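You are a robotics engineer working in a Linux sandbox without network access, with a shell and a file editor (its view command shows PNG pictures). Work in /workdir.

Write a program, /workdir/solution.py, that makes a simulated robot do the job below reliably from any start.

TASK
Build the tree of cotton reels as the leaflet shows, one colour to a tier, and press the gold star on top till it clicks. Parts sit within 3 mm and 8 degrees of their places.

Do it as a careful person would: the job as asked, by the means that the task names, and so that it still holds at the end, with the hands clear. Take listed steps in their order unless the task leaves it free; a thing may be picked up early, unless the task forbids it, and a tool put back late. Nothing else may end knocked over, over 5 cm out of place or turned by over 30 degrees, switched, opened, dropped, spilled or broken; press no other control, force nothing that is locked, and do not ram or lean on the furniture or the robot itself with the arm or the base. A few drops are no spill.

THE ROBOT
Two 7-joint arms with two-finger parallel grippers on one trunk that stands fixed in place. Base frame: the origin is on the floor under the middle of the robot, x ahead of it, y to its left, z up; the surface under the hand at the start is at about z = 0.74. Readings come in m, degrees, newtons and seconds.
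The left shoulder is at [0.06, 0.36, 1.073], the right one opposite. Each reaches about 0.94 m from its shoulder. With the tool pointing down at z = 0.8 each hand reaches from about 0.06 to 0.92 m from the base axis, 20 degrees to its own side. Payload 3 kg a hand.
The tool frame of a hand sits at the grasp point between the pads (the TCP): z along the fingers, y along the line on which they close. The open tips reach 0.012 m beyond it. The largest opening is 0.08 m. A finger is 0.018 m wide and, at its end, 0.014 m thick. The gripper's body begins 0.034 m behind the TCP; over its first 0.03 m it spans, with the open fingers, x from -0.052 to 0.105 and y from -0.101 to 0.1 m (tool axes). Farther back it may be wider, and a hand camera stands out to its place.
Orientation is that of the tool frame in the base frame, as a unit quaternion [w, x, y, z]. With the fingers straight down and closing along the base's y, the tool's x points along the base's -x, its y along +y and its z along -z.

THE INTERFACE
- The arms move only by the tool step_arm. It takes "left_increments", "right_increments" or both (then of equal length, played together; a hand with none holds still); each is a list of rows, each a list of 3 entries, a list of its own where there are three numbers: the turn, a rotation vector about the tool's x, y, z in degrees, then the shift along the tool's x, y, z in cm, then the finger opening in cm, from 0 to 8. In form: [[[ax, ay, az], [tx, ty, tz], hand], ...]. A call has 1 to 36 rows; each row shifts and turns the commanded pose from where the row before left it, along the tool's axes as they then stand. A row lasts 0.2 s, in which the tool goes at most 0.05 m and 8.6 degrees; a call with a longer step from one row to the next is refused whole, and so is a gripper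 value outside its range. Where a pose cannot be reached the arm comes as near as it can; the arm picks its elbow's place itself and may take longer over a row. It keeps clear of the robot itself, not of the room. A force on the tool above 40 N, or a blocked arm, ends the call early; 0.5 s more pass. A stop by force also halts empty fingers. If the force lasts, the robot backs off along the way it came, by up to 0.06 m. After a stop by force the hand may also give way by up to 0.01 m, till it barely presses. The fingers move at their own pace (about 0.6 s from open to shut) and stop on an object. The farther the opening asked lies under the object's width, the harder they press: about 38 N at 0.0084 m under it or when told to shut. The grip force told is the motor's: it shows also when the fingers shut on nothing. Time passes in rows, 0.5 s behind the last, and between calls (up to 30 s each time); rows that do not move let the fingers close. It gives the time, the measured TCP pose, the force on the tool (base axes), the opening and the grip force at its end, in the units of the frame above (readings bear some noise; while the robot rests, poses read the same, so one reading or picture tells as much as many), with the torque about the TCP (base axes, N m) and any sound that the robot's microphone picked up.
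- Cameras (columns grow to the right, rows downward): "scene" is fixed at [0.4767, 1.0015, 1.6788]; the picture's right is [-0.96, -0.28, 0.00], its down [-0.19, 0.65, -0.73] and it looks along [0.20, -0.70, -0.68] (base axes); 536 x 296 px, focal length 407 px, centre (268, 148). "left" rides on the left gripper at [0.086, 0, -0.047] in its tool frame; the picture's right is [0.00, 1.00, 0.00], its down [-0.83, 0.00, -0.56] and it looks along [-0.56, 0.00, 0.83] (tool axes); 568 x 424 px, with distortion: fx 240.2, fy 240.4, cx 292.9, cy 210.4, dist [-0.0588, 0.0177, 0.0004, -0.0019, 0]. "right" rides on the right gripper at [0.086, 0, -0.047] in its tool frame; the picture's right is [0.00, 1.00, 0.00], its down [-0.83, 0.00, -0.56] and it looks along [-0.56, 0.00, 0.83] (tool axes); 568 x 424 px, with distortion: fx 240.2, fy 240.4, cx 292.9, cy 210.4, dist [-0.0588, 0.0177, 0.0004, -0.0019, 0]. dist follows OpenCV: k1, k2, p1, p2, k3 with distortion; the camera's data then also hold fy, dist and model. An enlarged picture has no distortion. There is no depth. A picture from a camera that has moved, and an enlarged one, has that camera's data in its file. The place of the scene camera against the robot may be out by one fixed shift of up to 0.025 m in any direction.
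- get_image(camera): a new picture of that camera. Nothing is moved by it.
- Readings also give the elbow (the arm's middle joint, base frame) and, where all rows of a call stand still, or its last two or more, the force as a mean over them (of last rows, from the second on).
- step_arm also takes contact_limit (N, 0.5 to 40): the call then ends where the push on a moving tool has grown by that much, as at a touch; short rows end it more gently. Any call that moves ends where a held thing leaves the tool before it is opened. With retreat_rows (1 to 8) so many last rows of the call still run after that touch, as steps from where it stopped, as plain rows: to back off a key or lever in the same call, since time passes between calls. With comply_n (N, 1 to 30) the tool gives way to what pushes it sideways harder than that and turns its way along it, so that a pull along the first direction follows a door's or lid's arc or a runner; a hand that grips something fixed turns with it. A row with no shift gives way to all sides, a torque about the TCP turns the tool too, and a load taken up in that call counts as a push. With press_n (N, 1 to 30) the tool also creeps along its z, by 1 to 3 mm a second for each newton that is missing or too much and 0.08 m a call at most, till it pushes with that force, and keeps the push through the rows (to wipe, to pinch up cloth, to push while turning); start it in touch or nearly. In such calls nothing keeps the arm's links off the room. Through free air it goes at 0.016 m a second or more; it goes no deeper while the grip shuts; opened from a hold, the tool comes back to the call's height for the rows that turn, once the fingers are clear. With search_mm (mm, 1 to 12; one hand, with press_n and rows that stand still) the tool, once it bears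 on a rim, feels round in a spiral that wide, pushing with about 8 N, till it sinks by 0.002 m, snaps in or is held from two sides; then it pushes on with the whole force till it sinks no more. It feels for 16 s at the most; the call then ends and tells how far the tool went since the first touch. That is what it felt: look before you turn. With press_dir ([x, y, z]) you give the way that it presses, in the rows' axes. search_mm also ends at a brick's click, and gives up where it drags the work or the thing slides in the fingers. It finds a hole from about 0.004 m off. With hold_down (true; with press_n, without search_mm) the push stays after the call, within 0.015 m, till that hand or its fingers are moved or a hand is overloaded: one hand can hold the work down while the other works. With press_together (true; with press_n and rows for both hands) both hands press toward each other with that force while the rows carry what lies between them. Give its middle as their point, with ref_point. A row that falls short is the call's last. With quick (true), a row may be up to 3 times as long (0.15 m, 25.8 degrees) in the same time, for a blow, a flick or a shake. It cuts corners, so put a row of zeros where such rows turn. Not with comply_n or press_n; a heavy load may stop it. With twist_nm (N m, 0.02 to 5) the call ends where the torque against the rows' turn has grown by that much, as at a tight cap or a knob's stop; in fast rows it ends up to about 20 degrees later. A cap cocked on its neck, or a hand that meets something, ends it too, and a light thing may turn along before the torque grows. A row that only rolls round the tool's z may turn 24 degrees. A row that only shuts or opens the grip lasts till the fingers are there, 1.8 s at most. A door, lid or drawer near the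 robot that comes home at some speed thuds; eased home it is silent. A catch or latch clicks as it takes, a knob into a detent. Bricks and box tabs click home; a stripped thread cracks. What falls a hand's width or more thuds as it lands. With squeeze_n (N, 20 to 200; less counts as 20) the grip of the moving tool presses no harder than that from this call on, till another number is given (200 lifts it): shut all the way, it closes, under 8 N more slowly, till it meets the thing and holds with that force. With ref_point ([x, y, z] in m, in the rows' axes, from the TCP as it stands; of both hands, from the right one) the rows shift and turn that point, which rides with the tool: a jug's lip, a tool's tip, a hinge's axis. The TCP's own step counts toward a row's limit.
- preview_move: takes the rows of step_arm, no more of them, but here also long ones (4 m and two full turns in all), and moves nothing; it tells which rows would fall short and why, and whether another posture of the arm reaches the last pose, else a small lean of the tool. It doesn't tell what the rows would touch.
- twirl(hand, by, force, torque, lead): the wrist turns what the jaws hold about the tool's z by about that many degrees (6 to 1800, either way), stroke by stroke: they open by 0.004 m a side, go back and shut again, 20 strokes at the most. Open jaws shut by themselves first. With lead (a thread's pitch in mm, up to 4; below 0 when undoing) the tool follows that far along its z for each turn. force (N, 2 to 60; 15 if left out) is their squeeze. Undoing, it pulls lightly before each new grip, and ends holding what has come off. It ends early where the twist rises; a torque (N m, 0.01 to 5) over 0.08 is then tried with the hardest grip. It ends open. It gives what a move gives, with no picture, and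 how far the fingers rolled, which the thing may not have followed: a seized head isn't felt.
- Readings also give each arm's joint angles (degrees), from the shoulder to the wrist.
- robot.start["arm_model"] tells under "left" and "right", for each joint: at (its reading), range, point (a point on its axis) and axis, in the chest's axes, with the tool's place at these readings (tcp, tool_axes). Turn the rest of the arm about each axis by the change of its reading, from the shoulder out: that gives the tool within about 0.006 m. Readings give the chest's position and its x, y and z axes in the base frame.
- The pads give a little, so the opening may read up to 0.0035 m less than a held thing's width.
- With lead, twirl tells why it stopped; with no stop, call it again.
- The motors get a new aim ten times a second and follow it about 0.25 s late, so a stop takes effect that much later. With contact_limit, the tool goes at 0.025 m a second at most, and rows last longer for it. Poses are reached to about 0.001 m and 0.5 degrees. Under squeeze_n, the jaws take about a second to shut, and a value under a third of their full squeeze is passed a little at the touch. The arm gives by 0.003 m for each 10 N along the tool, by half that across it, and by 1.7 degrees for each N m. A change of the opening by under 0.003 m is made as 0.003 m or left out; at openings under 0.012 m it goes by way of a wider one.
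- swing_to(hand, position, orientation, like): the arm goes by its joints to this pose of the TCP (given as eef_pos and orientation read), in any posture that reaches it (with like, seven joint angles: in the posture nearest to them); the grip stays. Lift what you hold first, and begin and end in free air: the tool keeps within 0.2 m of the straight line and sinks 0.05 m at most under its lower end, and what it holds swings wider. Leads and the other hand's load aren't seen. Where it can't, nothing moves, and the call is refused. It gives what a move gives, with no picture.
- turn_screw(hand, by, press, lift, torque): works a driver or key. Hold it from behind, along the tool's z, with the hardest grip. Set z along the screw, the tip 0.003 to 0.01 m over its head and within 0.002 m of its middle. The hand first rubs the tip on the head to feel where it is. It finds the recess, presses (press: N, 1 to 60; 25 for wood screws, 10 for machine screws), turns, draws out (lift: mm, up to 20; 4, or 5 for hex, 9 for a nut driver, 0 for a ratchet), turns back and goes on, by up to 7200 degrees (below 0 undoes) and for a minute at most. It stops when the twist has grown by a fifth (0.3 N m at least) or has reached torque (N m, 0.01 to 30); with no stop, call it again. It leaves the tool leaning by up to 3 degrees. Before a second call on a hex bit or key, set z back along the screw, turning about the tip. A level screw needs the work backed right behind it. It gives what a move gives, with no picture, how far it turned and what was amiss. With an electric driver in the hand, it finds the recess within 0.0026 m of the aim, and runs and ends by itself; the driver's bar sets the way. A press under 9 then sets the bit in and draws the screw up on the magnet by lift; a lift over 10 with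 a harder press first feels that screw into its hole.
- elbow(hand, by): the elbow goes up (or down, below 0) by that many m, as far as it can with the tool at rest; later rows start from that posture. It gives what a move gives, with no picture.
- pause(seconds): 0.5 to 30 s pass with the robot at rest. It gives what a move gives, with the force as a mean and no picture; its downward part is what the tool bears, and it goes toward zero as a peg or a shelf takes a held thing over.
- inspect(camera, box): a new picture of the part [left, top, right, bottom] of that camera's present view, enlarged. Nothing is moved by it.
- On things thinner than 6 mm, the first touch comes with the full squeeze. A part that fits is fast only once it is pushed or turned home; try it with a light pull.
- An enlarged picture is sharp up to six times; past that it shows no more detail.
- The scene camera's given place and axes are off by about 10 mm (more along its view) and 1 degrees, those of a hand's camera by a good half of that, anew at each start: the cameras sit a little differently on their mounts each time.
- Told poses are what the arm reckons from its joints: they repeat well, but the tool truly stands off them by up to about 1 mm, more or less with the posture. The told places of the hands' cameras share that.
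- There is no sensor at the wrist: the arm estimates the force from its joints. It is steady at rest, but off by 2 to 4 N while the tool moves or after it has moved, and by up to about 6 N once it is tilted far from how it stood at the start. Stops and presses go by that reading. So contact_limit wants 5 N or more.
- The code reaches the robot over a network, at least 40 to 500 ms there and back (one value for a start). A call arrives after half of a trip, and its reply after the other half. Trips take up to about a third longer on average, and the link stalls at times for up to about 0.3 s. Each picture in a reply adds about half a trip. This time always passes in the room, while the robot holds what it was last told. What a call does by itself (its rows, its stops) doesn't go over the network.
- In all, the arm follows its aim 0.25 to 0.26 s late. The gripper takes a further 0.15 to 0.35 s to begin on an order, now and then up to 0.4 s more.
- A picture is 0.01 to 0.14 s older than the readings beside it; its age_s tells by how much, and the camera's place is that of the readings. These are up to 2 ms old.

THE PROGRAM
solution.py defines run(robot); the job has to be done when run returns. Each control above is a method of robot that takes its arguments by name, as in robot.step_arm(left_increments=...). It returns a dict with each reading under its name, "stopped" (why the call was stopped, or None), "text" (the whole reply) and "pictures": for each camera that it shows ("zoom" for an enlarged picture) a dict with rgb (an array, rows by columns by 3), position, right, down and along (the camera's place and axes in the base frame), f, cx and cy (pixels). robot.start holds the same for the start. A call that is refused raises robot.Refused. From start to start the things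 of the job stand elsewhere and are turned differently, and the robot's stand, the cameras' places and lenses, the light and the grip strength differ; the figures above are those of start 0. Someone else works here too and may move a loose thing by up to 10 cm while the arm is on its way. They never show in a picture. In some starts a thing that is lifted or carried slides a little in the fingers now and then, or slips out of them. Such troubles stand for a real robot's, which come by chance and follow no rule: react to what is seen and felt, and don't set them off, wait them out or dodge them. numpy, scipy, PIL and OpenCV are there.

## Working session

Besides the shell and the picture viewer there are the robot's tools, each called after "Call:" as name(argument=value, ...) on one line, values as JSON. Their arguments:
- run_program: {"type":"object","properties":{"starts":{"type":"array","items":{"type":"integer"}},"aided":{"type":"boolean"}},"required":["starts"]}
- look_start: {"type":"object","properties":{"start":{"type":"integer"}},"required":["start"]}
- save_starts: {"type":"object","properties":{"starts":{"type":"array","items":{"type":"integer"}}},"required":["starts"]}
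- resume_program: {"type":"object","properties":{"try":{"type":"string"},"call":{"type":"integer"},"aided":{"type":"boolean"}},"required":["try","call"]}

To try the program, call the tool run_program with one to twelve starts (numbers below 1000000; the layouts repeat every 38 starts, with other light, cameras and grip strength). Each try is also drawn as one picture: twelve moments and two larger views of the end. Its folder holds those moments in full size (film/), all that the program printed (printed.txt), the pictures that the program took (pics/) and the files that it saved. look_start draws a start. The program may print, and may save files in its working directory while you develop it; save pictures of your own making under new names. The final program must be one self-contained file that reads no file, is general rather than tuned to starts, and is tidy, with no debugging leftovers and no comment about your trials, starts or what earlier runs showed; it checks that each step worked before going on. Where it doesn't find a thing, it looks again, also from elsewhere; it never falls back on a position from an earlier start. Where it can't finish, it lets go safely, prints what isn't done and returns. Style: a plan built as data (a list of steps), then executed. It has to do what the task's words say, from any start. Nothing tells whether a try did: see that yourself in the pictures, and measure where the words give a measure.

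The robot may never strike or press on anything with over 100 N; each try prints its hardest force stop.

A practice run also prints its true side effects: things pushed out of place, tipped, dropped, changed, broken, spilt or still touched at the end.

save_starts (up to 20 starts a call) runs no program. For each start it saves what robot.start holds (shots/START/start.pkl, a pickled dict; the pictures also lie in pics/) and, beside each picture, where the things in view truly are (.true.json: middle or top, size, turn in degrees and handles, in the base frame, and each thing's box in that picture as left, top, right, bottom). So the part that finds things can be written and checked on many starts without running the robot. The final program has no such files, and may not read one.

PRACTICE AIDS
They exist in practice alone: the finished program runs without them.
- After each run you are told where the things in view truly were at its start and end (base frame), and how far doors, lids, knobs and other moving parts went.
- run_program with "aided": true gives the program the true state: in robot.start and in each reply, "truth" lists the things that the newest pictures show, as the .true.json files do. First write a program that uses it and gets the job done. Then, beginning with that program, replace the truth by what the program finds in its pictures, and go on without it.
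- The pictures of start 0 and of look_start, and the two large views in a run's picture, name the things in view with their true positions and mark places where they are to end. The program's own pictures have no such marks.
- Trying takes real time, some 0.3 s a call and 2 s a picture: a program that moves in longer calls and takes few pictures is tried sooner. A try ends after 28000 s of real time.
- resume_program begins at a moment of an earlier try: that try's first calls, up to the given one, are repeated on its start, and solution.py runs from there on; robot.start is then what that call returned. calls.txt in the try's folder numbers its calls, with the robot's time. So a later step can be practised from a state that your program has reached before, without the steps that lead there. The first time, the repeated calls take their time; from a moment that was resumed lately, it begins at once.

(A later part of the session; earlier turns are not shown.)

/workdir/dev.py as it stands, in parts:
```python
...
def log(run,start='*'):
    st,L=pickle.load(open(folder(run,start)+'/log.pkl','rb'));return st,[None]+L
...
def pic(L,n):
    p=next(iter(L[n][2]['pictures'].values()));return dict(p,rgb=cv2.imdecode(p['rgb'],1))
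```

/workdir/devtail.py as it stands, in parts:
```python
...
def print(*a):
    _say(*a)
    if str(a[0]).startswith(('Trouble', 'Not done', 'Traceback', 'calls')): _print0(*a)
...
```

```bash
cd /workdir && cat src/50_hand.py
```

```text
# ---------------------------------------------------------------------------------------------
# The hands
# ---------------------------------------------------------------------------------------------

DOWN = np.diag([-1.0, 1.0, -1.0])
UPPER_ARM, FOREARM, FOREARM_CRANK = 0.327, 0.393, 12.0
WRIST_BEHIND, WRIST_ASIDE, WRIST_REACH = 0.207, 0.088, 0.712
UNDER_WRIST = np.vstack([circle(radius, -0.055) for radius in (0.015, 0.035, 0.055, 0.075)])
ROLL_RANGE, LEAST_BEND = (-200.0, 95.0), 3.0
ROW_SHIFT, CARRY_SHIFT, ROW_TURN = 0.04, 0.02, 7.5
WIDEST = 0.08


@dataclass(frozen=True, eq=False)
class Stance:
    """A pose of a hand whose fingers close on a level line.

    At yaw 0 the camera is on the robot's side. Tilt swings the fingertips away from the camera's side.
    """
    p: np.ndarray
    yaw: float
    tilt: float

    @property
    def pose(self):
        return Pose(self.p, hand_axes(self.yaw, self.tilt))

    def shifted(self, shift):
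        return replace(self, p=self.p + shift)

    def at_least(self, z):
        return self.shifted(max(0.0, z - self.p[2]) * UP)

    def is_like(self, other):
        return apart(self.p, other.p) < 0.02 and abs(self.yaw - other.yaw) < 20 and abs(self.tilt - other.tilt) < 10

    def steps_to(self, other, shift=ROW_SHIFT):
        """The stances on the straight way to the other, a row apart."""
        count = int(np.ceil(max(1, np.linalg.norm(other.p - self.p) / shift,
                                np.hypot(other.yaw - self.yaw, other.tilt - self.tilt) / ROW_TURN)))
        return [Stance(self.p + share * (other.p - self.p), self.yaw + share * (other.yaw - self.yaw),
                       self.tilt + share * (other.tilt - self.tilt)) for share in np.arange(1, count + 1) / count]


@cache
def hand_axes(yaw, tilt):
    return turn("z", yaw) @ turn("y", -tilt) @ DOWN


def box_points(x, y, z, spacing=0.006):
    """Points all over the faces of a box."""
    axes = [np.linspace(*side, int(abs(side[1] - side[0]) / spacing) + 2) for side in (x, y, z)]
    points = np.stack(np.meshgrid(*axes, indexing="ij"), axis=-1)
    outer = np.ones(points.shape[:3], bool)
    outer[1:-1, 1:-1, 1:-1] = False
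    return points[outer]


@cache
def hand_points(opening):
    """The hand's outside in the tool frame: fingers, palm, wrist and camera."""
    gap = opening / 2
    finger = np.vstack([box_points((-0.009, 0.009), (gap, gap + 0.014), (0.002, 0.012), 0.004),
                        box_points((-0.009, 0.009), (gap, gap + 0.018), (-0.009, 0.002)),
                        box_points((-0.010, 0.010), (gap + 0.004, gap + 0.026), (-0.034, -0.012))])
    return np.vstack([finger, finger * [1, -1, 1],
                      box_points((-0.022, 0.022), (-0.104, 0.104), (-0.045, -0.034)),
                      box_points((-0.032, 0.032), (-0.104, 0.104), (-0.110, -0.045), 0.009),
                      box_points((-0.045, 0.045), (-0.045, 0.045), (-0.200, -0.110), 0.012),
                      box_points((-0.052, -0.030), (-0.030, 0.030), (-0.085, -0.045)),
                      box_points((0.030, 0.080), (-0.020, 0.020), (-0.090, -0.058)),
                      box_points((0.080, 0.108), (-0.020, 0.020), (-0.090, -0.047))])


@cache
def finger_shape(opening):
    """What the fingers may hide from the hand's camera."""
    outline = np.array([(-0.001, 0.014), (0.016, 0.014), (0.032, -0.022), (0.032, -0.06), (-0.001, -0.06)])
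    return Shape("fingers", tuple(Prism(UNKNOWN, (outline + [opening / 2, 0]) * [side, 1], 0.012) for side in (1, -1)))


class Hand:
    def __init__(self, robot, name):
        self.robot, self.name = robot, name
        self.side = 1 if name == "left" else -1
        self.reading = robot.start
        self.shoulder = np.array(robot.start["chest position"]) + [0.06, 0.36 * self.side, 0.0]
        self.rest = Stance(self.shoulder + [0.36, 0.13 * self.side, -0.02], 0.0, 0.0)
        told, *self.lens = told_camera(robot.start["pictures"][name])
        self.eye = self.pose.inverse() @ told
        self.mount, self.table_tint = np.zeros(6), None
        self.cast = np.median(View(robot.start["pictures"][name]).tint, axis=(0, 1))
        self.opening = min(self.width, WIDEST)
        self.held = None   # the part in the fingers, with its pose in the tool frame
        self.grip = 0.0    # how far apart the fingers were when they took it
        self.heard = ""
        self.failed = []   # stances that have gone wrong
        self.resync()

    @property
    def pose(self):
        w, x, y, z = self.reading[f"{self.name}_orientation"]
        return Pose(np.array(self.reading[f"{self.name}_eef_pos"]), Rotation.from_quat([x, y, z, w]).as_matrix())

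    @property
    def width(self):
        return self.reading[f"{self.name}_gripper_width"]

    def in_the_way(self, pose=None):
        """The fingers and what they hold, as parts, with the hand where it is or at that pose."""
        fingers = Part(finger_shape(round(self.width, 3)), upright(0, 0, 0))
        return [replace(part, pose=(pose or self.pose) @ part.pose) for part in (fingers, self.held) if part]

    def body(self, stance, opening):
        """Points on the hand and under its wrist, in that stance."""
        return np.vstack([stance.pose.apply(hand_points(round(opening, 3))), self.wrist_middle(stance) + UNDER_WRIST])

    def outline(self, stance):
        """Points on the hand as it is and on what it holds, in that stance."""
        if not self.held:
            return self.body(stance, self.opening)
        load = np.vstack([self.held.corners, self.held.pose.apply(self.held.shape.underside)])
        return np.vstack([self.body(stance, self.width), stance.pose.apply(load)])

    def resync(self):
        """Takes the measured pose for the commanded one, which the rows are counted from."""
        self.commanded = self.pose
        yaw, pitch, _ = Rotation.from_matrix(self.pose.R @ DOWN).as_euler("ZYX", degrees=True)
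        about = self.heading(self.pose.p) + self.side * self.reading[f"{self.name}_joint angles"][6]
        self.aim = Stance(self.pose.p, about + wrap(yaw - about), -pitch)

    # What the arm can reach

    def heading(self, point):
        return bearing(point - self.shoulder)

    def wrist_middle(self, stance):
        axes = stance.pose.R
        flange = stance.p - WRIST_BEHIND * axes[:, 2]
        across = axes[:, :2] @ ((flange - self.shoulder) @ axes[:, :2])
        return flange - WRIST_ASIDE * across / np.linalg.norm(across)

    def wrist(self, stance):
        """How far the wrist would be from the shoulder, and about how far it would be rolled and bent."""
        axes, to_wrist = stance.pose.R, self.wrist_middle(stance) - self.shoulder
        stretch = np.linalg.norm(to_wrist)
        at_wrist = np.arccos(min(1.0, (stretch ** 2 + FOREARM ** 2 - UPPER_ARM ** 2) / (2 * stretch * FOREARM)))
        slope = np.arcsin(-to_wrist[2] / stretch) + at_wrist + np.radians(FOREARM_CRANK)
        outward = level(bearing(to_wrist))
        forearm = np.cos(slope) * outward - np.sin(slope) * UP
        about = stance.yaw - self.heading(stance.p)
        roll = self.side * (about + wrap(bearing(-forearm @ axes) - about))
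        inward, aside = -axes[:, 2] @ (np.sin(slope) * outward + np.cos(slope) * UP), np.cross(outward, UP) @ axes[:, 2]
        return stretch, roll, np.degrees(inward + abs(aside) / 2)

    def reaches(self, stance):
        stretch, roll, bend = self.wrist(stance)
        return stretch <= WRIST_REACH and ROLL_RANGE[0] <= roll <= ROLL_RANGE[1] and bend >= LEAST_BEND

    def drawn_in(self, stance):
        """The stance, moved toward the shoulder as far as the arm's length asks."""
        for _ in range(4):
            stance = stance.shifted(-max(0.0, self.wrist(stance)[0] - WRIST_REACH) * level(self.heading(stance.p)))
        return stance

    # Moving

    def follow(self, stances, **options):
        """Plays a row for each stance. Gives the reason if the robot stopped them early."""
        for first in range(0, len(stances), 36):
            rows = []
            for self.aim in stances[first:first + 36]:
                step, self.commanded = self.commanded.inverse() @ self.aim.pose, self.aim.pose
                rows.append([Rotation.from_matrix(step.R).as_rotvec(degrees=True).tolist(),
                             (100 * step.p).tolist(), 100 * self.opening])
            try:
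                self.reading = self.robot.step_arm(**{f"{self.name}_increments": rows}, **options)
            except self.robot.Refused as refusal:
                self.resync()
                return f"refused ({refusal})"
            text, stopped = self.reading["text"], self.reading["stopped"]
            self.heard += "".join(line for line in text.splitlines() if line.startswith("heard"))
            if self.held and (self.width < self.grip / 3 or "left the tool" in text):
                name, self.held = self.held.shape.name, None
                self.resync()
                raise Trouble(f"the {name} has slipped out of the fingers")
            if "out of reach" in text:
                self.failed.append(stances[-1])
            if stopped or "out of reach" in text:
                self.resync()
                return stopped or "out of reach"
        return None

    def move(self, *waypoints, shift=None):
        """Goes straight from each waypoint to the next, through free air."""
        stances = []
        for start, end in zip((self.aim, *waypoints), waypoints):
            stances += start.steps_to(end, shift or (CARRY_SHIFT if self.held else ROW_SHIFT))
        stopped = self.follow(stances)
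        if stopped:
            raise Trouble(f"the {self.name} hand's move ended early: {stopped}")
        if np.linalg.norm(self.pose.p - self.aim.p) > 0.003:
            self.follow([self.aim] * 3)
            if np.linalg.norm(self.pose.p - self.aim.p) > 0.003:
                self.resync()

    def unwind(self):
        """Brings the arm back to a posture like the one it began in. The elbow wanders during work."""
        x, y, z, w = Rotation.from_matrix(self.aim.pose.R).as_quat()
        with suppress(self.robot.Refused):
            self.reading = self.robot.swing_to(hand=self.name, position=self.aim.p.tolist(), orientation=[w, x, y, z],
                                               like=list(self.robot.start[f"{self.name}_joint angles"]))
            self.commanded = self.aim.pose

    def trim(self, stance, within):
        """Works off the last millimetre by which the hand, or what it holds, is beside its place."""
        point = self.held.pose.p if self.held else np.zeros(3)
        for _ in range(4):
            miss = (stance.pose.apply(point) - self.pose.apply(point)) * [1, 1, 0]
            if np.linalg.norm(miss) < within:
                return
            self.move(self.aim.shifted(miss))

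    def lower(self, by, force, shift=0.005):
        """Goes down until that far or until it meets that force. Tells whether it met it."""
        start = self.aim
        stopped = self.follow(start.steps_to(start.shifted(-by * UP), shift), contact_limit=force)
        if stopped and "on the row's line" in stopped:
            self.aim = start.shifted((self.pose.p[2] - start.p[2]) * UP)
            self.commanded = self.aim.pose
        elif stopped:
            raise Trouble(f"the {self.name} hand's way down ended early: {stopped}")
        return bool(stopped)

    def feel_for_hole(self):
        self.follow([self.aim] * 6, press_n=8, search_mm=4, press_dir=(self.aim.pose.R.T @ -UP).tolist())

    def ease(self):
        """Takes the push off what the hand bears on."""
        self.follow(self.aim.steps_to(self.aim.at_least(self.pose.p[2])))

    def set_opening(self, opening):
        self.opening = min(opening, WIDEST)
        self.follow([self.aim] * 2)

    # Looking

    def camera(self, pose=None):
        return Camera((pose or self.pose) @ self.eye, *self.lens)

    def look(self, points):
        """An enlarged picture round the points, taken with the arm at rest."""
        for _ in range(4):
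            before, self.reading = self.pose, self.robot.pause(seconds=0.5)
            if np.linalg.norm(self.pose.p - before.p) < 0.0008:
                break
        low, high = self.camera().box(points, margin=14)
        if np.any(high - low < 20):
            raise Trouble(f"the {self.name} camera does not face what it should look at")
        try:
            reply = self.robot.inspect(camera=self.name, box=[*low.tolist(), *high.tolist()])
        except self.robot.Refused as refusal:
            raise Trouble(f"the {self.name} camera gave no picture: {refusal}") from refusal
        return View(reply["pictures"]["zoom"], self.mount, self.cast)

    def viewpoint(self, target, distance, swing=0.0, tilt=-20.0):
        """A stance from which the camera faces the target, tilted further where the arm is too short."""
        yaw = self.heading(target) + swing
        for tilt in np.arange(tilt, 21.0, 5.0):
            axes = hand_axes(yaw, tilt)
            stance = Stance(target - axes @ self.eye.apply(distance * UP), yaw, tilt)
            if self.reaches(stance):
                break
        return self.drawn_in(stance)
```

```bash
cd /workdir && cat dev.py && cat src/30_vision.py && ls runs/021_start43/pics | sed -n 1,200p | tr '\n' ' ' | cut -c1-1500
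```

```text
import glob,pickle,types,sys
def source(upto='99'):
    return ''.join(open(f).read() for f in sorted(glob.glob('/workdir/src/*.py')) if f.split('/')[-1][:2]<=upto)
def module(upto='99'):
    m=types.ModuleType('sol');sys.modules['sol']=m
    open('/tmp/sol_dev.py','w').write(source(upto))
    exec(compile(source(upto),'/tmp/sol_dev.py','exec'),m.__dict__);return m
def pk(run,n): return pickle.load(open(glob.glob(f'/workdir/runs/{run:03d}_*')[0]+f'/{n}.pkl','rb'))
import numpy as np,cv2
PAL=np.array([[200,200,200],[200,140,60],[0,160,0],[220,0,0],[255,255,0]],np.float32)
def classes(v): return np.clip(np.tensordot(v.shares,PAL,(0,0)),0,255).astype(np.uint8)[...,::-1].copy()
def bright(v): return (255*(np.clip(v.smooth[...,::-1],0,255)/255.)**0.6).astype(np.uint8).copy()
def overlay(S,v,parts,im=None,col=(255,255,0)):
    im=bright(v) if im is None else im
    d=S.draw(v,parts,np.array([0,0]),v.size);k=d.colour+10*d.owner
    e=np.zeros(k.shape,bool);e[1:]|=k[1:]!=k[:-1];e[:,1:]|=k[:,1:]!=k[:,:-1]
    im[e]=(im[e]*0.4+np.array(col)*0.6);return im

def undist(p):
    if 'dist' not in p: return p
    K=np.array([[p['f'],0,p['cx']-.5],[0,p['fy'],p['cy']-.5],[0,0,1]]);K2=K.copy();K2[1,1]=p['f']
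    m=cv2.initUndistortRectifyMap(K,np.array(p['dist']),None,K2,p['rgb'].shape[1::-1],cv2.CV_32FC1)
    return dict(p,rgb=cv2.remap(p['rgb'],*m,cv2.INTER_CUBIC))
def sub(p,a,b):
    p=glob.glob(f'/workdir/src/{p}*')[0] if p[:2].isdigit() else p
    s=open(p).read();assert s.count(a)==1,(p,a,s.count(a));open(p,'w').write(s.replace(a,b))
def folder(run,start='*'): return glob.glob(f'/workdir/runs/{run:03d}_start{start}')[0]
def log(run,start='*'):
    st,L=pickle.load(open(folder(run,start)+'/log.pkl','rb'));return st,[None]+L
def mounts(run,start='*'):
    import re
    out={}
    for l in open(folder(run,start)+'/trace.txt'):
        m=re.match(r' calibrate\((\w+)\) = None (\(.*\)) \[',l)
        if m: out[m[1]]=eval(m[2],{'array':np.array})
    return out
def pic(L,n):
    p=next(iter(L[n][2]['pictures'].values()));return dict(p,rgb=cv2.imdecode(p['rgb'],1))
# ---------------------------------------------------------------------------------------------
# Pictures
# ---------------------------------------------------------------------------------------------

WOOD_TINT = np.array([0.25, -0.42])


class Camera:
    def __init__(self, pose, f, centre, size):
        self.pose, self.f, self.centre, self.size = pose, f, np.array(centre), np.array(size)

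    def project(self, points, pose=None):
        """The pixels at which points appear."""
        local = (pose or self.pose).inverse().apply(points)
        return local[..., :2] / np.maximum(local[..., 2:], 1e-3) * self.f + self.centre

    def rays(self, pixels):
        """The directions of pixels, scaled to go one unit along the camera's view."""
        flat = (pixels - self.centre) / self.f
        return np.concatenate([flat, np.ones_like(flat[..., :1])], axis=-1) @ self.pose.R.T

    def on_plane(self, pixels, z):
        rays = self.rays(np.asarray(pixels, float))
        return self.pose.p + rays * (z - self.pose.p[2]) / rays[..., 2:]

    def shows(self, points, margin=0):
        pixels = self.project(points)
        return np.all((pixels >= margin) & (pixels <= self.size - 1 - margin), axis=-1)

    def scale(self, point):
        """Pixels to a metre at that point."""
        return self.f / max((point - self.pose.p) @ self.pose.R[:, 2], 0.02)

    def box(self, points, margin=0):
        """The corners of the part of the picture that holds the points."""
        pixels = self.project(points)
        low = np.clip(np.floor(pixels.min(axis=0)) - margin, 0, self.size)
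        high = np.clip(np.ceil(pixels.max(axis=0)) + 1 + margin, 0, self.size)
        return low.astype(int), high.astype(int)


def told_camera(picture):
    axes = np.array([picture["right"], picture["down"], picture["along"]]).T
    pose = Pose(np.array(picture["position"]), Rotation.from_matrix(axes).as_matrix())
    return pose, picture["f"], (picture["cx"] - 0.5, picture["cy"] - 0.5), picture["rgb"].shape[1::-1]


class View(Camera):
    """An enlarged picture, its camera, and how much of each colour of the kit each pixel has."""

    def __init__(self, picture, mount=np.zeros(6), cast=np.zeros(2)):
        super().__init__(*told_camera(picture))
        self.told, self.pose = self.pose, self.pose.nudged(mount)
        self.smooth = cv2.GaussianBlur(picture["rgb"].astype(np.float32), (0, 0), 0.7)
        log = np.log(self.smooth + 3)
        self.tint = log[..., ::2] - log[..., 1:2] - cast.astype(np.float32)
        self.shares = colour_shares(self.tint[..., 0], self.tint[..., 1])


def colour_shares(red_by_green, blue_by_green):
    def rises(value, at, width):
        return np.clip((value - at) / width + 0.5, 0, 1)

    red = rises(red_by_green + 0.5 * blue_by_green, 0.45, 0.5) * rises(red_by_green, 0.3, 0.2)
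    green = rises(-red_by_green - 0.6 * blue_by_green, 0.45, 0.6) * rises(-red_by_green, -0.05, 0.3)
    warm = rises(red_by_green - blue_by_green, 0.35, 0.4) * (1 - red) * (1 - green)
    yellow = warm * rises(-blue_by_green, 0.85, 0.4)
    gold = (warm + yellow) / 2   # where it mirrors the table, gold looks like wood
    return np.stack([np.clip(1 - red - green - warm, 0, 1), warm - yellow, green, red, gold])


def sample(image, pixels):
    pixels = pixels.astype(np.float32)
    return cv2.remap(image, pixels[..., 0], pixels[..., 1], cv2.INTER_LINEAR)


Drawing = namedtuple("Drawing", "low colour owner depth")


def draw(view, parts, low, high):
    """Ray-casts the parts into a window of the view: each pixel's colour, part number and depth."""
    pixels = np.stack(np.meshgrid(np.arange(low[0], high[0]), np.arange(low[1], high[1])), axis=-1)
    rays = view.rays(pixels)
    depth = np.full(pixels.shape[:2], np.inf)
    colour, owner = np.full(depth.shape, WHITE), np.full(depth.shape, -1)
    with np.errstate(invalid="ignore", divide="ignore"):
        for number, part in enumerate(parts):
            origin = part.pose.inverse().apply(view.pose.p)
            for solid in part.shape.solids:
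                a, b = (np.clip(corner, low, high) - low for corner in view.box(part.pose.apply(solid.corners)))
                if np.any(a == b):
                    continue
                window = np.s_[a[1]:b[1], a[0]:b[0]]
                near, far = solid.span(origin, rays[window] @ part.pose.R)
                hit = (near < far) & (near > 0) & (near < depth[window])
                depth[window][hit], colour[window][hit], owner[window][hit] = near[hit], solid.colour, number
    return Drawing(low, colour, owner, depth)


Edges = namedtuple("Edges", "points normals colours")


def model_edges(view, part, others, most=220):
    """Points on the part, in its frame, where a patch of one of its colours ends in this view."""
    low, high = view.box(part.corners, margin=4)
    found = [Edges(np.zeros((0, 3)), np.zeros((0, 2)), np.zeros(0, int))]
    if np.any(high - low < 6):
        return found[0]
    drawn = draw(view, [part, *others], low, high)
    for colour in {solid.colour for solid in part.shape.solids}:
        patch = drawn.colour == colour
        slope = np.gradient(cv2.GaussianBlur(patch.astype(np.float32), (0, 0), 1.2))
        pixels, depths, normals = [], [], []
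        for step in ((0, 1), (1, 0)):
            ay, ax = np.nonzero(np.diff(patch, axis=step[0]))
            by, bx = ay + step[1], ax + step[0]
            in_front = drawn.depth[ay, ax] < drawn.depth[by, bx]
            owner = np.where(in_front, drawn.owner[ay, ax], drawn.owner[by, bx])
            normal = -np.c_[slope[1][ay, ax] + slope[1][by, bx], slope[0][ay, ax] + slope[0][by, bx]]
            length = np.linalg.norm(normal, axis=1)
            keep = (owner == 0) & (length > 0.3) & (drawn.colour[ay, ax] != UNKNOWN) & (drawn.colour[by, bx] != UNKNOWN)
            pixels.append(np.c_[ax + bx, ay + by][keep] / 2 + low)
            depths.append(np.minimum(drawn.depth[ay, ax], drawn.depth[by, bx])[keep])
            normals.append(normal[keep] / length[keep, None])
        pixels, depths, normals = (np.concatenate(each) for each in (pixels, depths, normals))
        chosen = np.random.default_rng(0).permutation(len(pixels))[:most]
        points = view.pose.p + view.rays(pixels[chosen]) * depths[chosen, None]
        found.append(Edges(part.pose.inverse().apply(points), normals[chosen], np.full(len(chosen), colour)))
    return Edges(*(np.concatenate(each) for each in zip(*found)))


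def match_edges(view, pose, edges, reach, close):
    """Looks across each edge, up to reach pixels, for its colour's end: the pixels, and which were found.

    The colour tells which edge is meant; the steepest change close to that tells just where it is.
    """
    pixels = view.project(pose.apply(edges.points))
    side = round(3 + 2 * close)
    steps = np.arange(-int(2 * reach) - side, int(2 * reach) + side + 1) / 2
    across = pixels[:, None] + edges.normals[:, None] * steps[:, None]
    profile = np.zeros(across.shape[:2], np.float32)
    for colour in np.unique(edges.colours):
        profile[edges.colours == colour] = sample(view.shares[colour], across[edges.colours == colour])
    fall = ndimage.correlate1d(profile, np.r_[np.ones(side), 0, -np.ones(side)] / side, axis=1, mode="nearest")
    ends = (fall >= ndimage.maximum_filter1d(fall, 3, axis=1)) & (fall > 0.2) & (np.abs(steps) <= reach)
    rough = steps[np.argmax(ends * fall * (1 - 0.5 * np.abs(steps) / reach), axis=1)]

    change = np.linalg.norm(np.gradient(sample(view.smooth, across), axis=1), axis=2)
    weighted = change * np.exp(-0.5 * ((steps - rough[:, None]) / (1.2 * close)) ** 2)
    weighted = (weighted / (weighted.max(axis=1, keepdims=True) + 1e-6)) ** 6 + 1e-9
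    offset = weighted @ steps / weighted.sum(axis=1)
    return pixels + edges.normals * offset[:, None], ends.any(axis=1) & view.shows(pose.apply(edges.points), 2)


def edge_gaps(view, pose, edges, seen, camera=None):
    """By how many pixels each edge of a part at that pose misses the edge that was seen."""
    return np.sum((view.project(pose.apply(edges.points), camera) - seen) * edges.normals, axis=1)


Fit = namedtuple("Fit", "pose score edges seen")


def fit(view, part, others, freedom, reach=0.004, pivot=None):
    """Moves a part's model onto its picture. The score is the share of its edges that then match.

    freedom tells how far it may well be off: along and about the axes of pivot (its own pose).
    """
    pivot = pivot or part.pose
    rest, freedom = pivot.inverse() @ part.pose, np.array(freedom, float)
    scale = view.scale(part.pose.p)
    close = max(1.0, 0.0004 * scale)
    change, pose = np.zeros(6), part.pose
    for number, share in enumerate((1.0, 1.0, 0.7, 0.4, 0.2, 0.0, 0.0)):
        if number % 2 == 0:
            edges = model_edges(view, replace(part, pose=pose), others)
            if len(edges.points) < 12:
                return Fit(pose, 0.0, None, None)
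        span = max(2 * close, share * reach * scale)
        seen, found = match_edges(view, pose, edges, span, close)
        for _ in range(4):
            poses = [pivot.nudged((change + step) * freedom) @ rest for step in (0.0, *(1e-3 * np.eye(6)))]
            gaps, *moved = (edge_gaps(view, each, edges, seen)[found] for each in poses)
            slopes = (np.array(moved) - gaps) * 1e3
            weights = 0.1 / close ** 2 / (1 + (gaps / (0.3 * span)) ** 2)
            stiffness = slopes * weights @ slopes.T + np.eye(6)
            change = change - np.linalg.solve(stiffness, slopes @ (weights * gaps) + change)
        pose = pivot.nudged(change * freedom) @ rest
    good = found & (np.abs(edge_gaps(view, pose, edges, seen)) < close)
    shares = [(good[edges.colours == colour].sum() + 1) / (np.sum(edges.colours == colour) + 3)
              for colour in np.unique(edges.colours)]
    return Fit(pose, float(np.exp(np.mean(np.log(shares)))), Edges(*(each[good] for each in edges)), seen[good])


000_left.json 000_left.png 000_right.json 000_right.png 000_scene.json 000_scene.png 006_zoom.json 006_zoom.png 010_zoom.json 010_zoom.png 014_zoom.json 014_zoom.png 017_zoom.json 017_zoom.png 021_zoom.json 021_zoom.png 028_zoom.json 028_zoom.png 032_zoom.json 032_zoom.png 035_zoom.json 035_zoom.png 039_zoom.json 039_zoom.png 046_zoom.json 046_zoom.png 049_zoom.json 049_zoom.png 057_zoom.json 057_zoom.png 060_zoom.json 060_zoom.png 067_zoom.json 067_zoom.png 070_zoom.json 070_zoom.png 077_zoom.json 077_zoom.png 082_zoom.json 082_zoom.png 084_zoom.json 084_zoom.png 093_zoom.json 093_zoom.png 097_zoom.json 097_zoom.png 100_zoom.json 100_zoom.png 107_zoom.json 107_zoom.png 111_zoom.json 111_zoom.png 113_zoom.json 113_zoom.png 127_zoom.json 127_zoom.png 130_zoom.json 130_zoom.png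 134_zoom.json 134_zoom.png 140_zoom.json 140_zoom.png 144_zoom.json 144_zoom.png 146_zoom.json 146_zoom.png 159_zoom.json 159_zoom.png 162_zoom.json 162_zoom.png 166_zoom.json 166_zoom.png 174_zoom.json 174_zoom.png 178_zoom.json 178_zoom.png 180_zoom.json 180_zoom.png 190_zoom.json 190_zoom.png 193_zoom.json 193_zoom.png 196_zoom.json 196_zoom.png 203_zoom.json 203_zoom.png 206_zoom.json 206_zoom.png 208_zoom.json 208_zoom.png 215_zoom.json 215_zoom.png 217_zoom.json 217_zoom.png 224_zoom.json 224_zoom.png 226_zoom.json 226_zoom.png 232_zoom.json 232_zoom.png 235_zoom.json 235_zoom.png 242_zoom.json 242_zoom.png 249_zoom.json 249_zoom.png 255_zoom.json 255_zoom.png 262_zoom.json 262_zoom.png 269_zoom.js
```

```bash
cd /workdir && cat > t30.py <<'E'
from dev import *
st,L=log(21,43)
ims=[]
for n in (172,175,177,208):
    p=pic(L,n); im=p['rgb'][...,::-1]; h=420; ims.append(cv2.resize(im,(int(im.shape[1]*h/im.shape[0]),h)))
cv2.imwrite('v/s43.png',np.hstack(ims))
print(L[173][2]['text'][:900])
E
python t30.py; n=$(grep -n "slipped" runs/021_start42/trace.txt | head -1 | cut -d: -f1); sed -n "$((n-14)),$((n+75))p" runs/021_start42/trace.txt | grep -v "inspect\|has_gone" | cut -c1-200
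```

```text
clock: 255.5
left_eef_pos: [0.6943, 0.18, 0.8479]
left_orientation: [0.0, 0.131, 0.991, -0.002]
left_force: [-1.1, 1.1, 0.6]
left_wrist_torque: [-0.09, -0.16, 0.0]
left_gripper_width: 0.0303
left_grasp_force: 38.3
left_joint angles: [19.1, 35.6, -3.6, 101.9, 3.3, 42.5, -1.4]
left_elbow: [0.2992, 0.283, 1.2819]
right_eef_pos: [0.4201, -0.4897, 1.0531]
right_orientation: [-0.001, 0.0, 1.0, 0.0]
right_force: [-2.5, -1.1, 1.2]
right_wrist_torque: [0.08, -0.17, 0.24]
right_gripper_width: 0.0799
right_grasp_force: 0.1
right_joint angles: [11.1, -31.9, -29.2, 149.0, -17.2, 60.8, -5.7]
right_elbow: [-0.0359, -0.42, 1.379]
left joints allow a turn about the tool's z of: [240.0, -150.0]
chest position: [0.0002, 0.0002, 1.073]
chest axes: [[1.0, -0.0001, 0.0], [0.0001, 1.0, 0.0], [0.0, 0.0, 1.0]]
 find_parts: <green reel [0.617 0.33  0.74 ] y-3 s0.86> <green reel [0.612 0.412 0.74 ] y1 s0.89> <green reel [0.673 0.417 0.74 ] y-2 s0.85>
 choose_carry(green reel Goal([0.7631 0.1946 0.7626] y0.5 l0.0)) = Carry(0.09 left <green reel [0.6167 0.3299 0.7405] y-3.2 l0.0> St([0.6167 0.3299 0.7735] y-15.0 t0.0) w0.032 o0.050 -> Goal([0.7631 0
   #144 t240.2 l rows 6  -> [0.6163, 0.3299, 0.8283] F[0.2, -1.9, -0.6] w0.0499 q[6, 24, -3, 126, 3, 30, -14] 
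 look_at(left <green reel [0.6167 0.3299 0.7405] y-3.2 l0.0>) = Fit([0.6174 0.3295 0.74  ] y-3.4 l0.0 s0.98)  [0.1s]
   #147 t243.4 l rows 3  -> [0.6171, 0.329, 0.8285] F[0.6, -1.5, -0.8] w0.0499 q[6, 24, -3, 126, 3, 30, -14] 
   #148 t246.6 l rows 12 {'contact_limit': 10.0} -> [0.6171, 0.329, 0.7711] F[1.3, 0.1, -1.5] w0.0499 q[7, 32, -4, 124, 5, 24, -16] 
   #149 t248.7 l rows 2  -> [0.6171, 0.3291, 0.7712] F[1.1, 0.6, -0.9] w0.0320 q[7, 32, -4, 124, 5, 24, -16] 
 look_at(left <green reel [0.6174 0.3295 0.74  ] y-3.4 l0.0>) = Fit([0.6175 0.3287 0.7403] y-5.5 l0.1 s0.98)  [0.2s]
 pick() = None <green reel [-0.0004 -0.0002  0.0309] y170.1 l179.7> [0.4s]
 sight() = St([0.7626 0.1949 0.8485] y-15.0 t0.1)  [0.1s]
   #152 t252.9 l rows 18  -> [0.6795, 0.2719, 0.8468] F[0.6, 0.1, -0.4] w0.0207 q[12, 31, -4, 110, 3, 39, -9] ['stopped in row 8 (left hand): the held thing left the tool; the commanded pose is now th
Trouble: the green reel has slipped out of the fingers
   #153 t253.9 l rows 1  -> [0.6795, 0.2718, 0.8468] F[0.8, -0.2, -0.6] w0.0000 q[12, 31, -4, 110, 3, 39, -9] 
   #154 t255.4 l rows 2  -> [0.6795, 0.2718, 0.8468] F[0.7, -0.3, -0.7] w0.0099 q[12, 31, -4, 110, 3, 39, -9] 
   #155 t256.5 l rows 1  -> [0.6794, 0.272, 0.8668] F[1.3, -1.7, -1.3] w0.0099 q[12, 29, -4, 111, 3, 41, -9] 
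   #156 t258.8 l rows 7  -> [0.7392, 0.1221, 0.8984] F[2.2, -0.5, -1.6] w0.0099 q[20, 54, -1, 60, 0, 82, 0] 
 follow_disc(<base [0.7472 0.1206 0.7406] y0.4 l0.0>) = True Fit([0.7472 0.1206 0.7401] y0.4 l0.0 s0.98) [0.1s]
 follow_disc(<base [0.7472 0.1206 0.7406] y0.4 l0.0>) = True Fit([0.7472 0.1206 0.7401] y0.4 l0.0 s0.99) [0.1s]
   #159 t263.0 l rows 7  -> [0.6709, 0.2728, 0.9568] F[1.9, -1.4, -2.5] w0.0099 q[12, 31, -4, 90, 2, 80, -1] 
 find_parts: <green reel [0.612 0.412 0.741] y-1 s0.84> <green reel [0.737 0.407 0.741] y-2 s0.84>
 find_fallen() = <green reel [0.6552 0.2725 0.7496] y-26.1 l88.7> green reel 0.94 0.38 0.32 0.32 0.22 0.22 0.21 0.20 [2.4s]
   #162 t269.7 l rows 7  -> [0.6523, 0.244, 0.889] F[1.3, -0.6, -1.3] w0.0099 q[14, 32, 0, 99, -11, 67, -26] 
 confirm(<green reel [0.6541 0.2732 0.7567] y-26.1 l88.7>) = True 0.79 [0.1s]
   #165 t273.7 l rows 7  -> [0.6501, 0.2518, 0.8991] F[0.5, -2.1, -2.8] w0.0099 q[13, 32, -3, 97, 2, 72, -1] 
 find_parts: 
 relay(Goal([0.7636 0.1948 0.7626] y0.4 l0.0)) = Carry(5.75 left <green reel [0.6541 0.2732 0.7567] y-26.1 l88.7> St([0.6491 0.2634 0.76  ] y-116.8 t28.0) w0.032 o0.050 -> Goal([0.61   0.33   0.7406] 
 choose_carry(green reel Goal([0.7636 0.1948 0.7626] y0.4 l0.0)) = Carry(5.75 left <green reel [0.6541 0.2732 0.7567] y-26.1 l88.7> St([0.6491 0.2634 0.76  ] y-116.8 t28.0) w0.032 o0.050 -> Goal([0.61
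   #168 t287.1 l rows 18  -> [0.6493, 0.264, 0.8324] F[1.7, -1.8, -1.2] w0.0499 q[-22, 38, 28, 108, 11, 51, -123] 
 look_at(left <green reel [0.6541 0.2732 0.7567] y-26.1 l88.7>) = Fit([0.6533 0.2733 0.7565] y-26.5 l90.1 s0.91)  [0.1s]
   #171 t290.3 l rows 3  -> [0.6486, 0.2632, 0.8325] F[2.0, -1.8, -1.4] w0.0499 q[-22, 38, 28, 108, 12, 51, -123] 
   #172 t294.1 l rows 15 {'contact_limit': 10.0} -> [0.6488, 0.2631, 0.7596] F[1.0, -2.4, -1.6] w0.0499 q[-20, 46, 26, 105, 9, 45, -124] 
   #173 t295.7 l rows 2  -> [0.6489, 0.2631, 0.7592] F[1.4, -2.1, -1.5] w0.0308 q[-20, 46, 26, 105, 9, 45, -124] 
 look_at(left <green reel [0.6533 0.2733 0.7565] y-26.5 l90.1>) = Fit([0.6537 0.273  0.7569] y-26.8 l89.2 s0.98)  [0.2s]
 pick() = None <green reel [-0.0283 -0.0007  0.0171] y105.7 l117.4> [0.4s]
   #176 t301.0 l rows 13  -> [0.6159, 0.3386, 0.8545] F[1.5, -1.4, -0.4] w0.0308 q[24, 22, -16, 129, -68, 34, -50] 
 check_grip(left) = None scores [0.99, 0.99] held <green reel [-0.0282 -0.001   0.0167] y105.7 l117.5> [0.3s]
   #179 t304.5 l rows 3  -> [0.616, 0.3386, 0.8545] F[1.7, -1.4, -0.2] w0.0308 q[24, 22, -16, 129, -68, 34, -51] 
   #180 t308.3 l rows 15 {'contact_limit': 10.0} -> [0.6161, 0.3376, 0.7832] F[0.6, -1.1, -1.0] w0.0308 q[25, 33, -18, 124, -73, 30, -42] 
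   #181 t310.0 l rows 5 {'contact_limit': 7.0} -> [0.616, 0.3376, 0.7772] F[-0.3, -0.4, -1.0] w0.0308 q[25, 34, -18, 124, -74, 30, -41] ["stopped in row 5 (left hand): the force on the tool changed by
   #182 t311.0 l rows 1  -> [0.6161, 0.3377, 0.7772] F[-0.5, -0.4, -1.0] w0.0308 q[25, 34, -18, 124, -74, 30, -41] 
   #183 t312.6 l rows 2  -> [0.6161, 0.3377, 0.7772] F[-0.4, -0.2, -1.1] w0.0407 q[25, 34, -18, 124, -74, 30, -41] 
   #184 t313.8 l rows 2  -> [0.6157, 0.3387, 0.8319] F[0.8, -0.4, -1.4] w0.0407 q[25, 25, -17, 128, -70, 33, -48] 
   #185 t318.2 l rows 18  -> [0.6156, 0.3282, 0.8989] F[1.8, -1.5, -0.1] w0.0407 q[15, 25, -12, 108, 6, 67, -4] 
 find_parts: <green reel [0.604 0.325 0.74 ] y-1 s0.85> <green reel [0.612 0.412 0.74 ] y1 s0.89> <green reel [0.673 0.417 0.74 ] y1 s0.84>
 choose_carry(green reel Goal([0.7636 0.1948 0.7626] y0.4 l0.0)) = Carry(0.09 left <green reel [0.6036 0.325  0.7405] y-1.5 l0.0> St([0.6036 0.325  0.7735] y-15.0 t0.0) w0.032 o0.050 -> Goal([0.7636 0
   #188 t323.0 l rows 6  -> [0.6037, 0.3247, 0.83] F[0.4, -0.6, -0.3] w0.0499 q[13, 23, -9, 128, 7, 29, -16] 
 look_at(left <green reel [0.6036 0.325  0.7405] y-1.5 l0.0>) = Fit([0.6042 0.3243 0.74  ] y-1.6 l0.1 s0.97)  [0.1s]
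   #191 t326.2 l rows 3  -> [0.6043, 0.3237, 0.8296] F[0.5, -0.7, -0.7] w0.0499 q[13, 23, -9, 128, 7, 29, -16] 
   #192 t329.4 l rows 12 {'contact_limit': 10.0} -> [0.6045, 0.3238, 0.7733] F[0.6, -1.0, -1.4] w0.0499 q[13, 31, -8, 126, 11, 23, -19] 
   #193 t331.5 l rows 2  -> [0.6045, 0.3238, 0.7734] F[0.2, -0.9, -1.1] w0.0317 q[13, 31, -8, 126, 11, 23, -19] 
 look_at(left <green reel [0.6042 0.3243 0.74  ] y-1.6 l0.1>) = Fit([0.6045 0.3233 0.7405] y-2.8 l0.3 s0.99)  [0.2s]
 pick() = None <green reel [-0.0001 -0.0004  0.0329] y167.8 l179.7> [0.4s]
 sight() = St([0.7637 0.1952 0.8505] y-15.0 t-0.3)  [0.1s]
   #196 t336.1 l rows 18  -> [0.6898, 0.2549, 0.8499] F[0.3, -0.9, -2.2] w0.0000 q[18, 33, -9, 107, 7, 41, -10] ['stopped in row 10 (left hand): the held thing left the tool; the commanded pose is now
Trouble: the green reel has slipped out of the fingers
   #197 t337.0 l rows 1  -> [0.6897, 0.2548, 0.85] F[-0.1, -0.5, -1.8] w0.0000 q[18, 33, -9, 107, 7, 41, -10] ['heard: thud']
   #198 t338.6 l rows 2  -> [0.6897, 0.2548, 0.85] F[-0.1, -0.7, -1.8] w0.0099 q[18, 33, -9, 107, 7, 41, -10] ['heard: thud']
   #199 t339.6 l rows 1  -> [0.6897, 0.2546, 0.8674] F[0.9, -0.8, -2.5] w0.0099 q[18, 31, -9, 107, 7, 42, -10] 
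   #200 t341.7 l rows 6  -> [0.7398, 0.1224, 0.8991] F[2.0, -1.2, -2.2] w0.0099 q[22, 54, -5, 59, 4, 82, -2] 
 follow_disc(<base [0.7472 0.1203 0.7406] y0.4 l0.0>) = True Fit([0.7472 0.1203 0.7401] y0.4 l0.0 s0.99) [0.1s]
 follow_disc(<base [0.7472 0.1203 0.7406] y0.4 l0.0>) = True Fit([0.7472 0.1203 0.7401] y0.4 l0.0 s0.99) [0.1s]
   #203 t345.8 l rows 6  -> [0.6813, 0.2559, 0.9573] F[2.0, -1.4, -0.5] w0.0099 q[17, 33, -9, 85, 5, 82, -3] 
 find_parts: 
 find_fallen() = None green reel 0.35 0.21 0.21 0.21 0.20 0.20 0.20 0.20 [2.0s]
   #206 t352.0 l rows 6  -> [0.7214, 0.1286, 0.9557] F[0.9, -1.2, -2.2] w0.0099 q[22, 45, -4, 66, 3, 84, -1] 
 find_parts: <red reel [ 0.612 -0.007  0.741] y-1 s0.84>
 find_fallen() = None green reel 0.49 0.46 0.40 0.36 0.35 0.33 0.32 0.31 [1.8s]
   #209 t358.6 l rows 10  -> [0.6838, 0.2492, 0.9571] F[1.1, -1.7, -1.7] w0.0099 q[18, 30, -14, 92, 22, 74, 36] 
 find_parts: 
 find_fallen() = None green reel 0.32 0.27 0.23 0.20 0.19 0.18 0.17 0.16 [1.9s]
   #212 t364.7 l rows 6  -> [0.7406, 0.1149, 0.957] F[1.9, -1.0, -0.8] w0.0099 q[20, 50, -8, 58, 20, 87, 41] 
```

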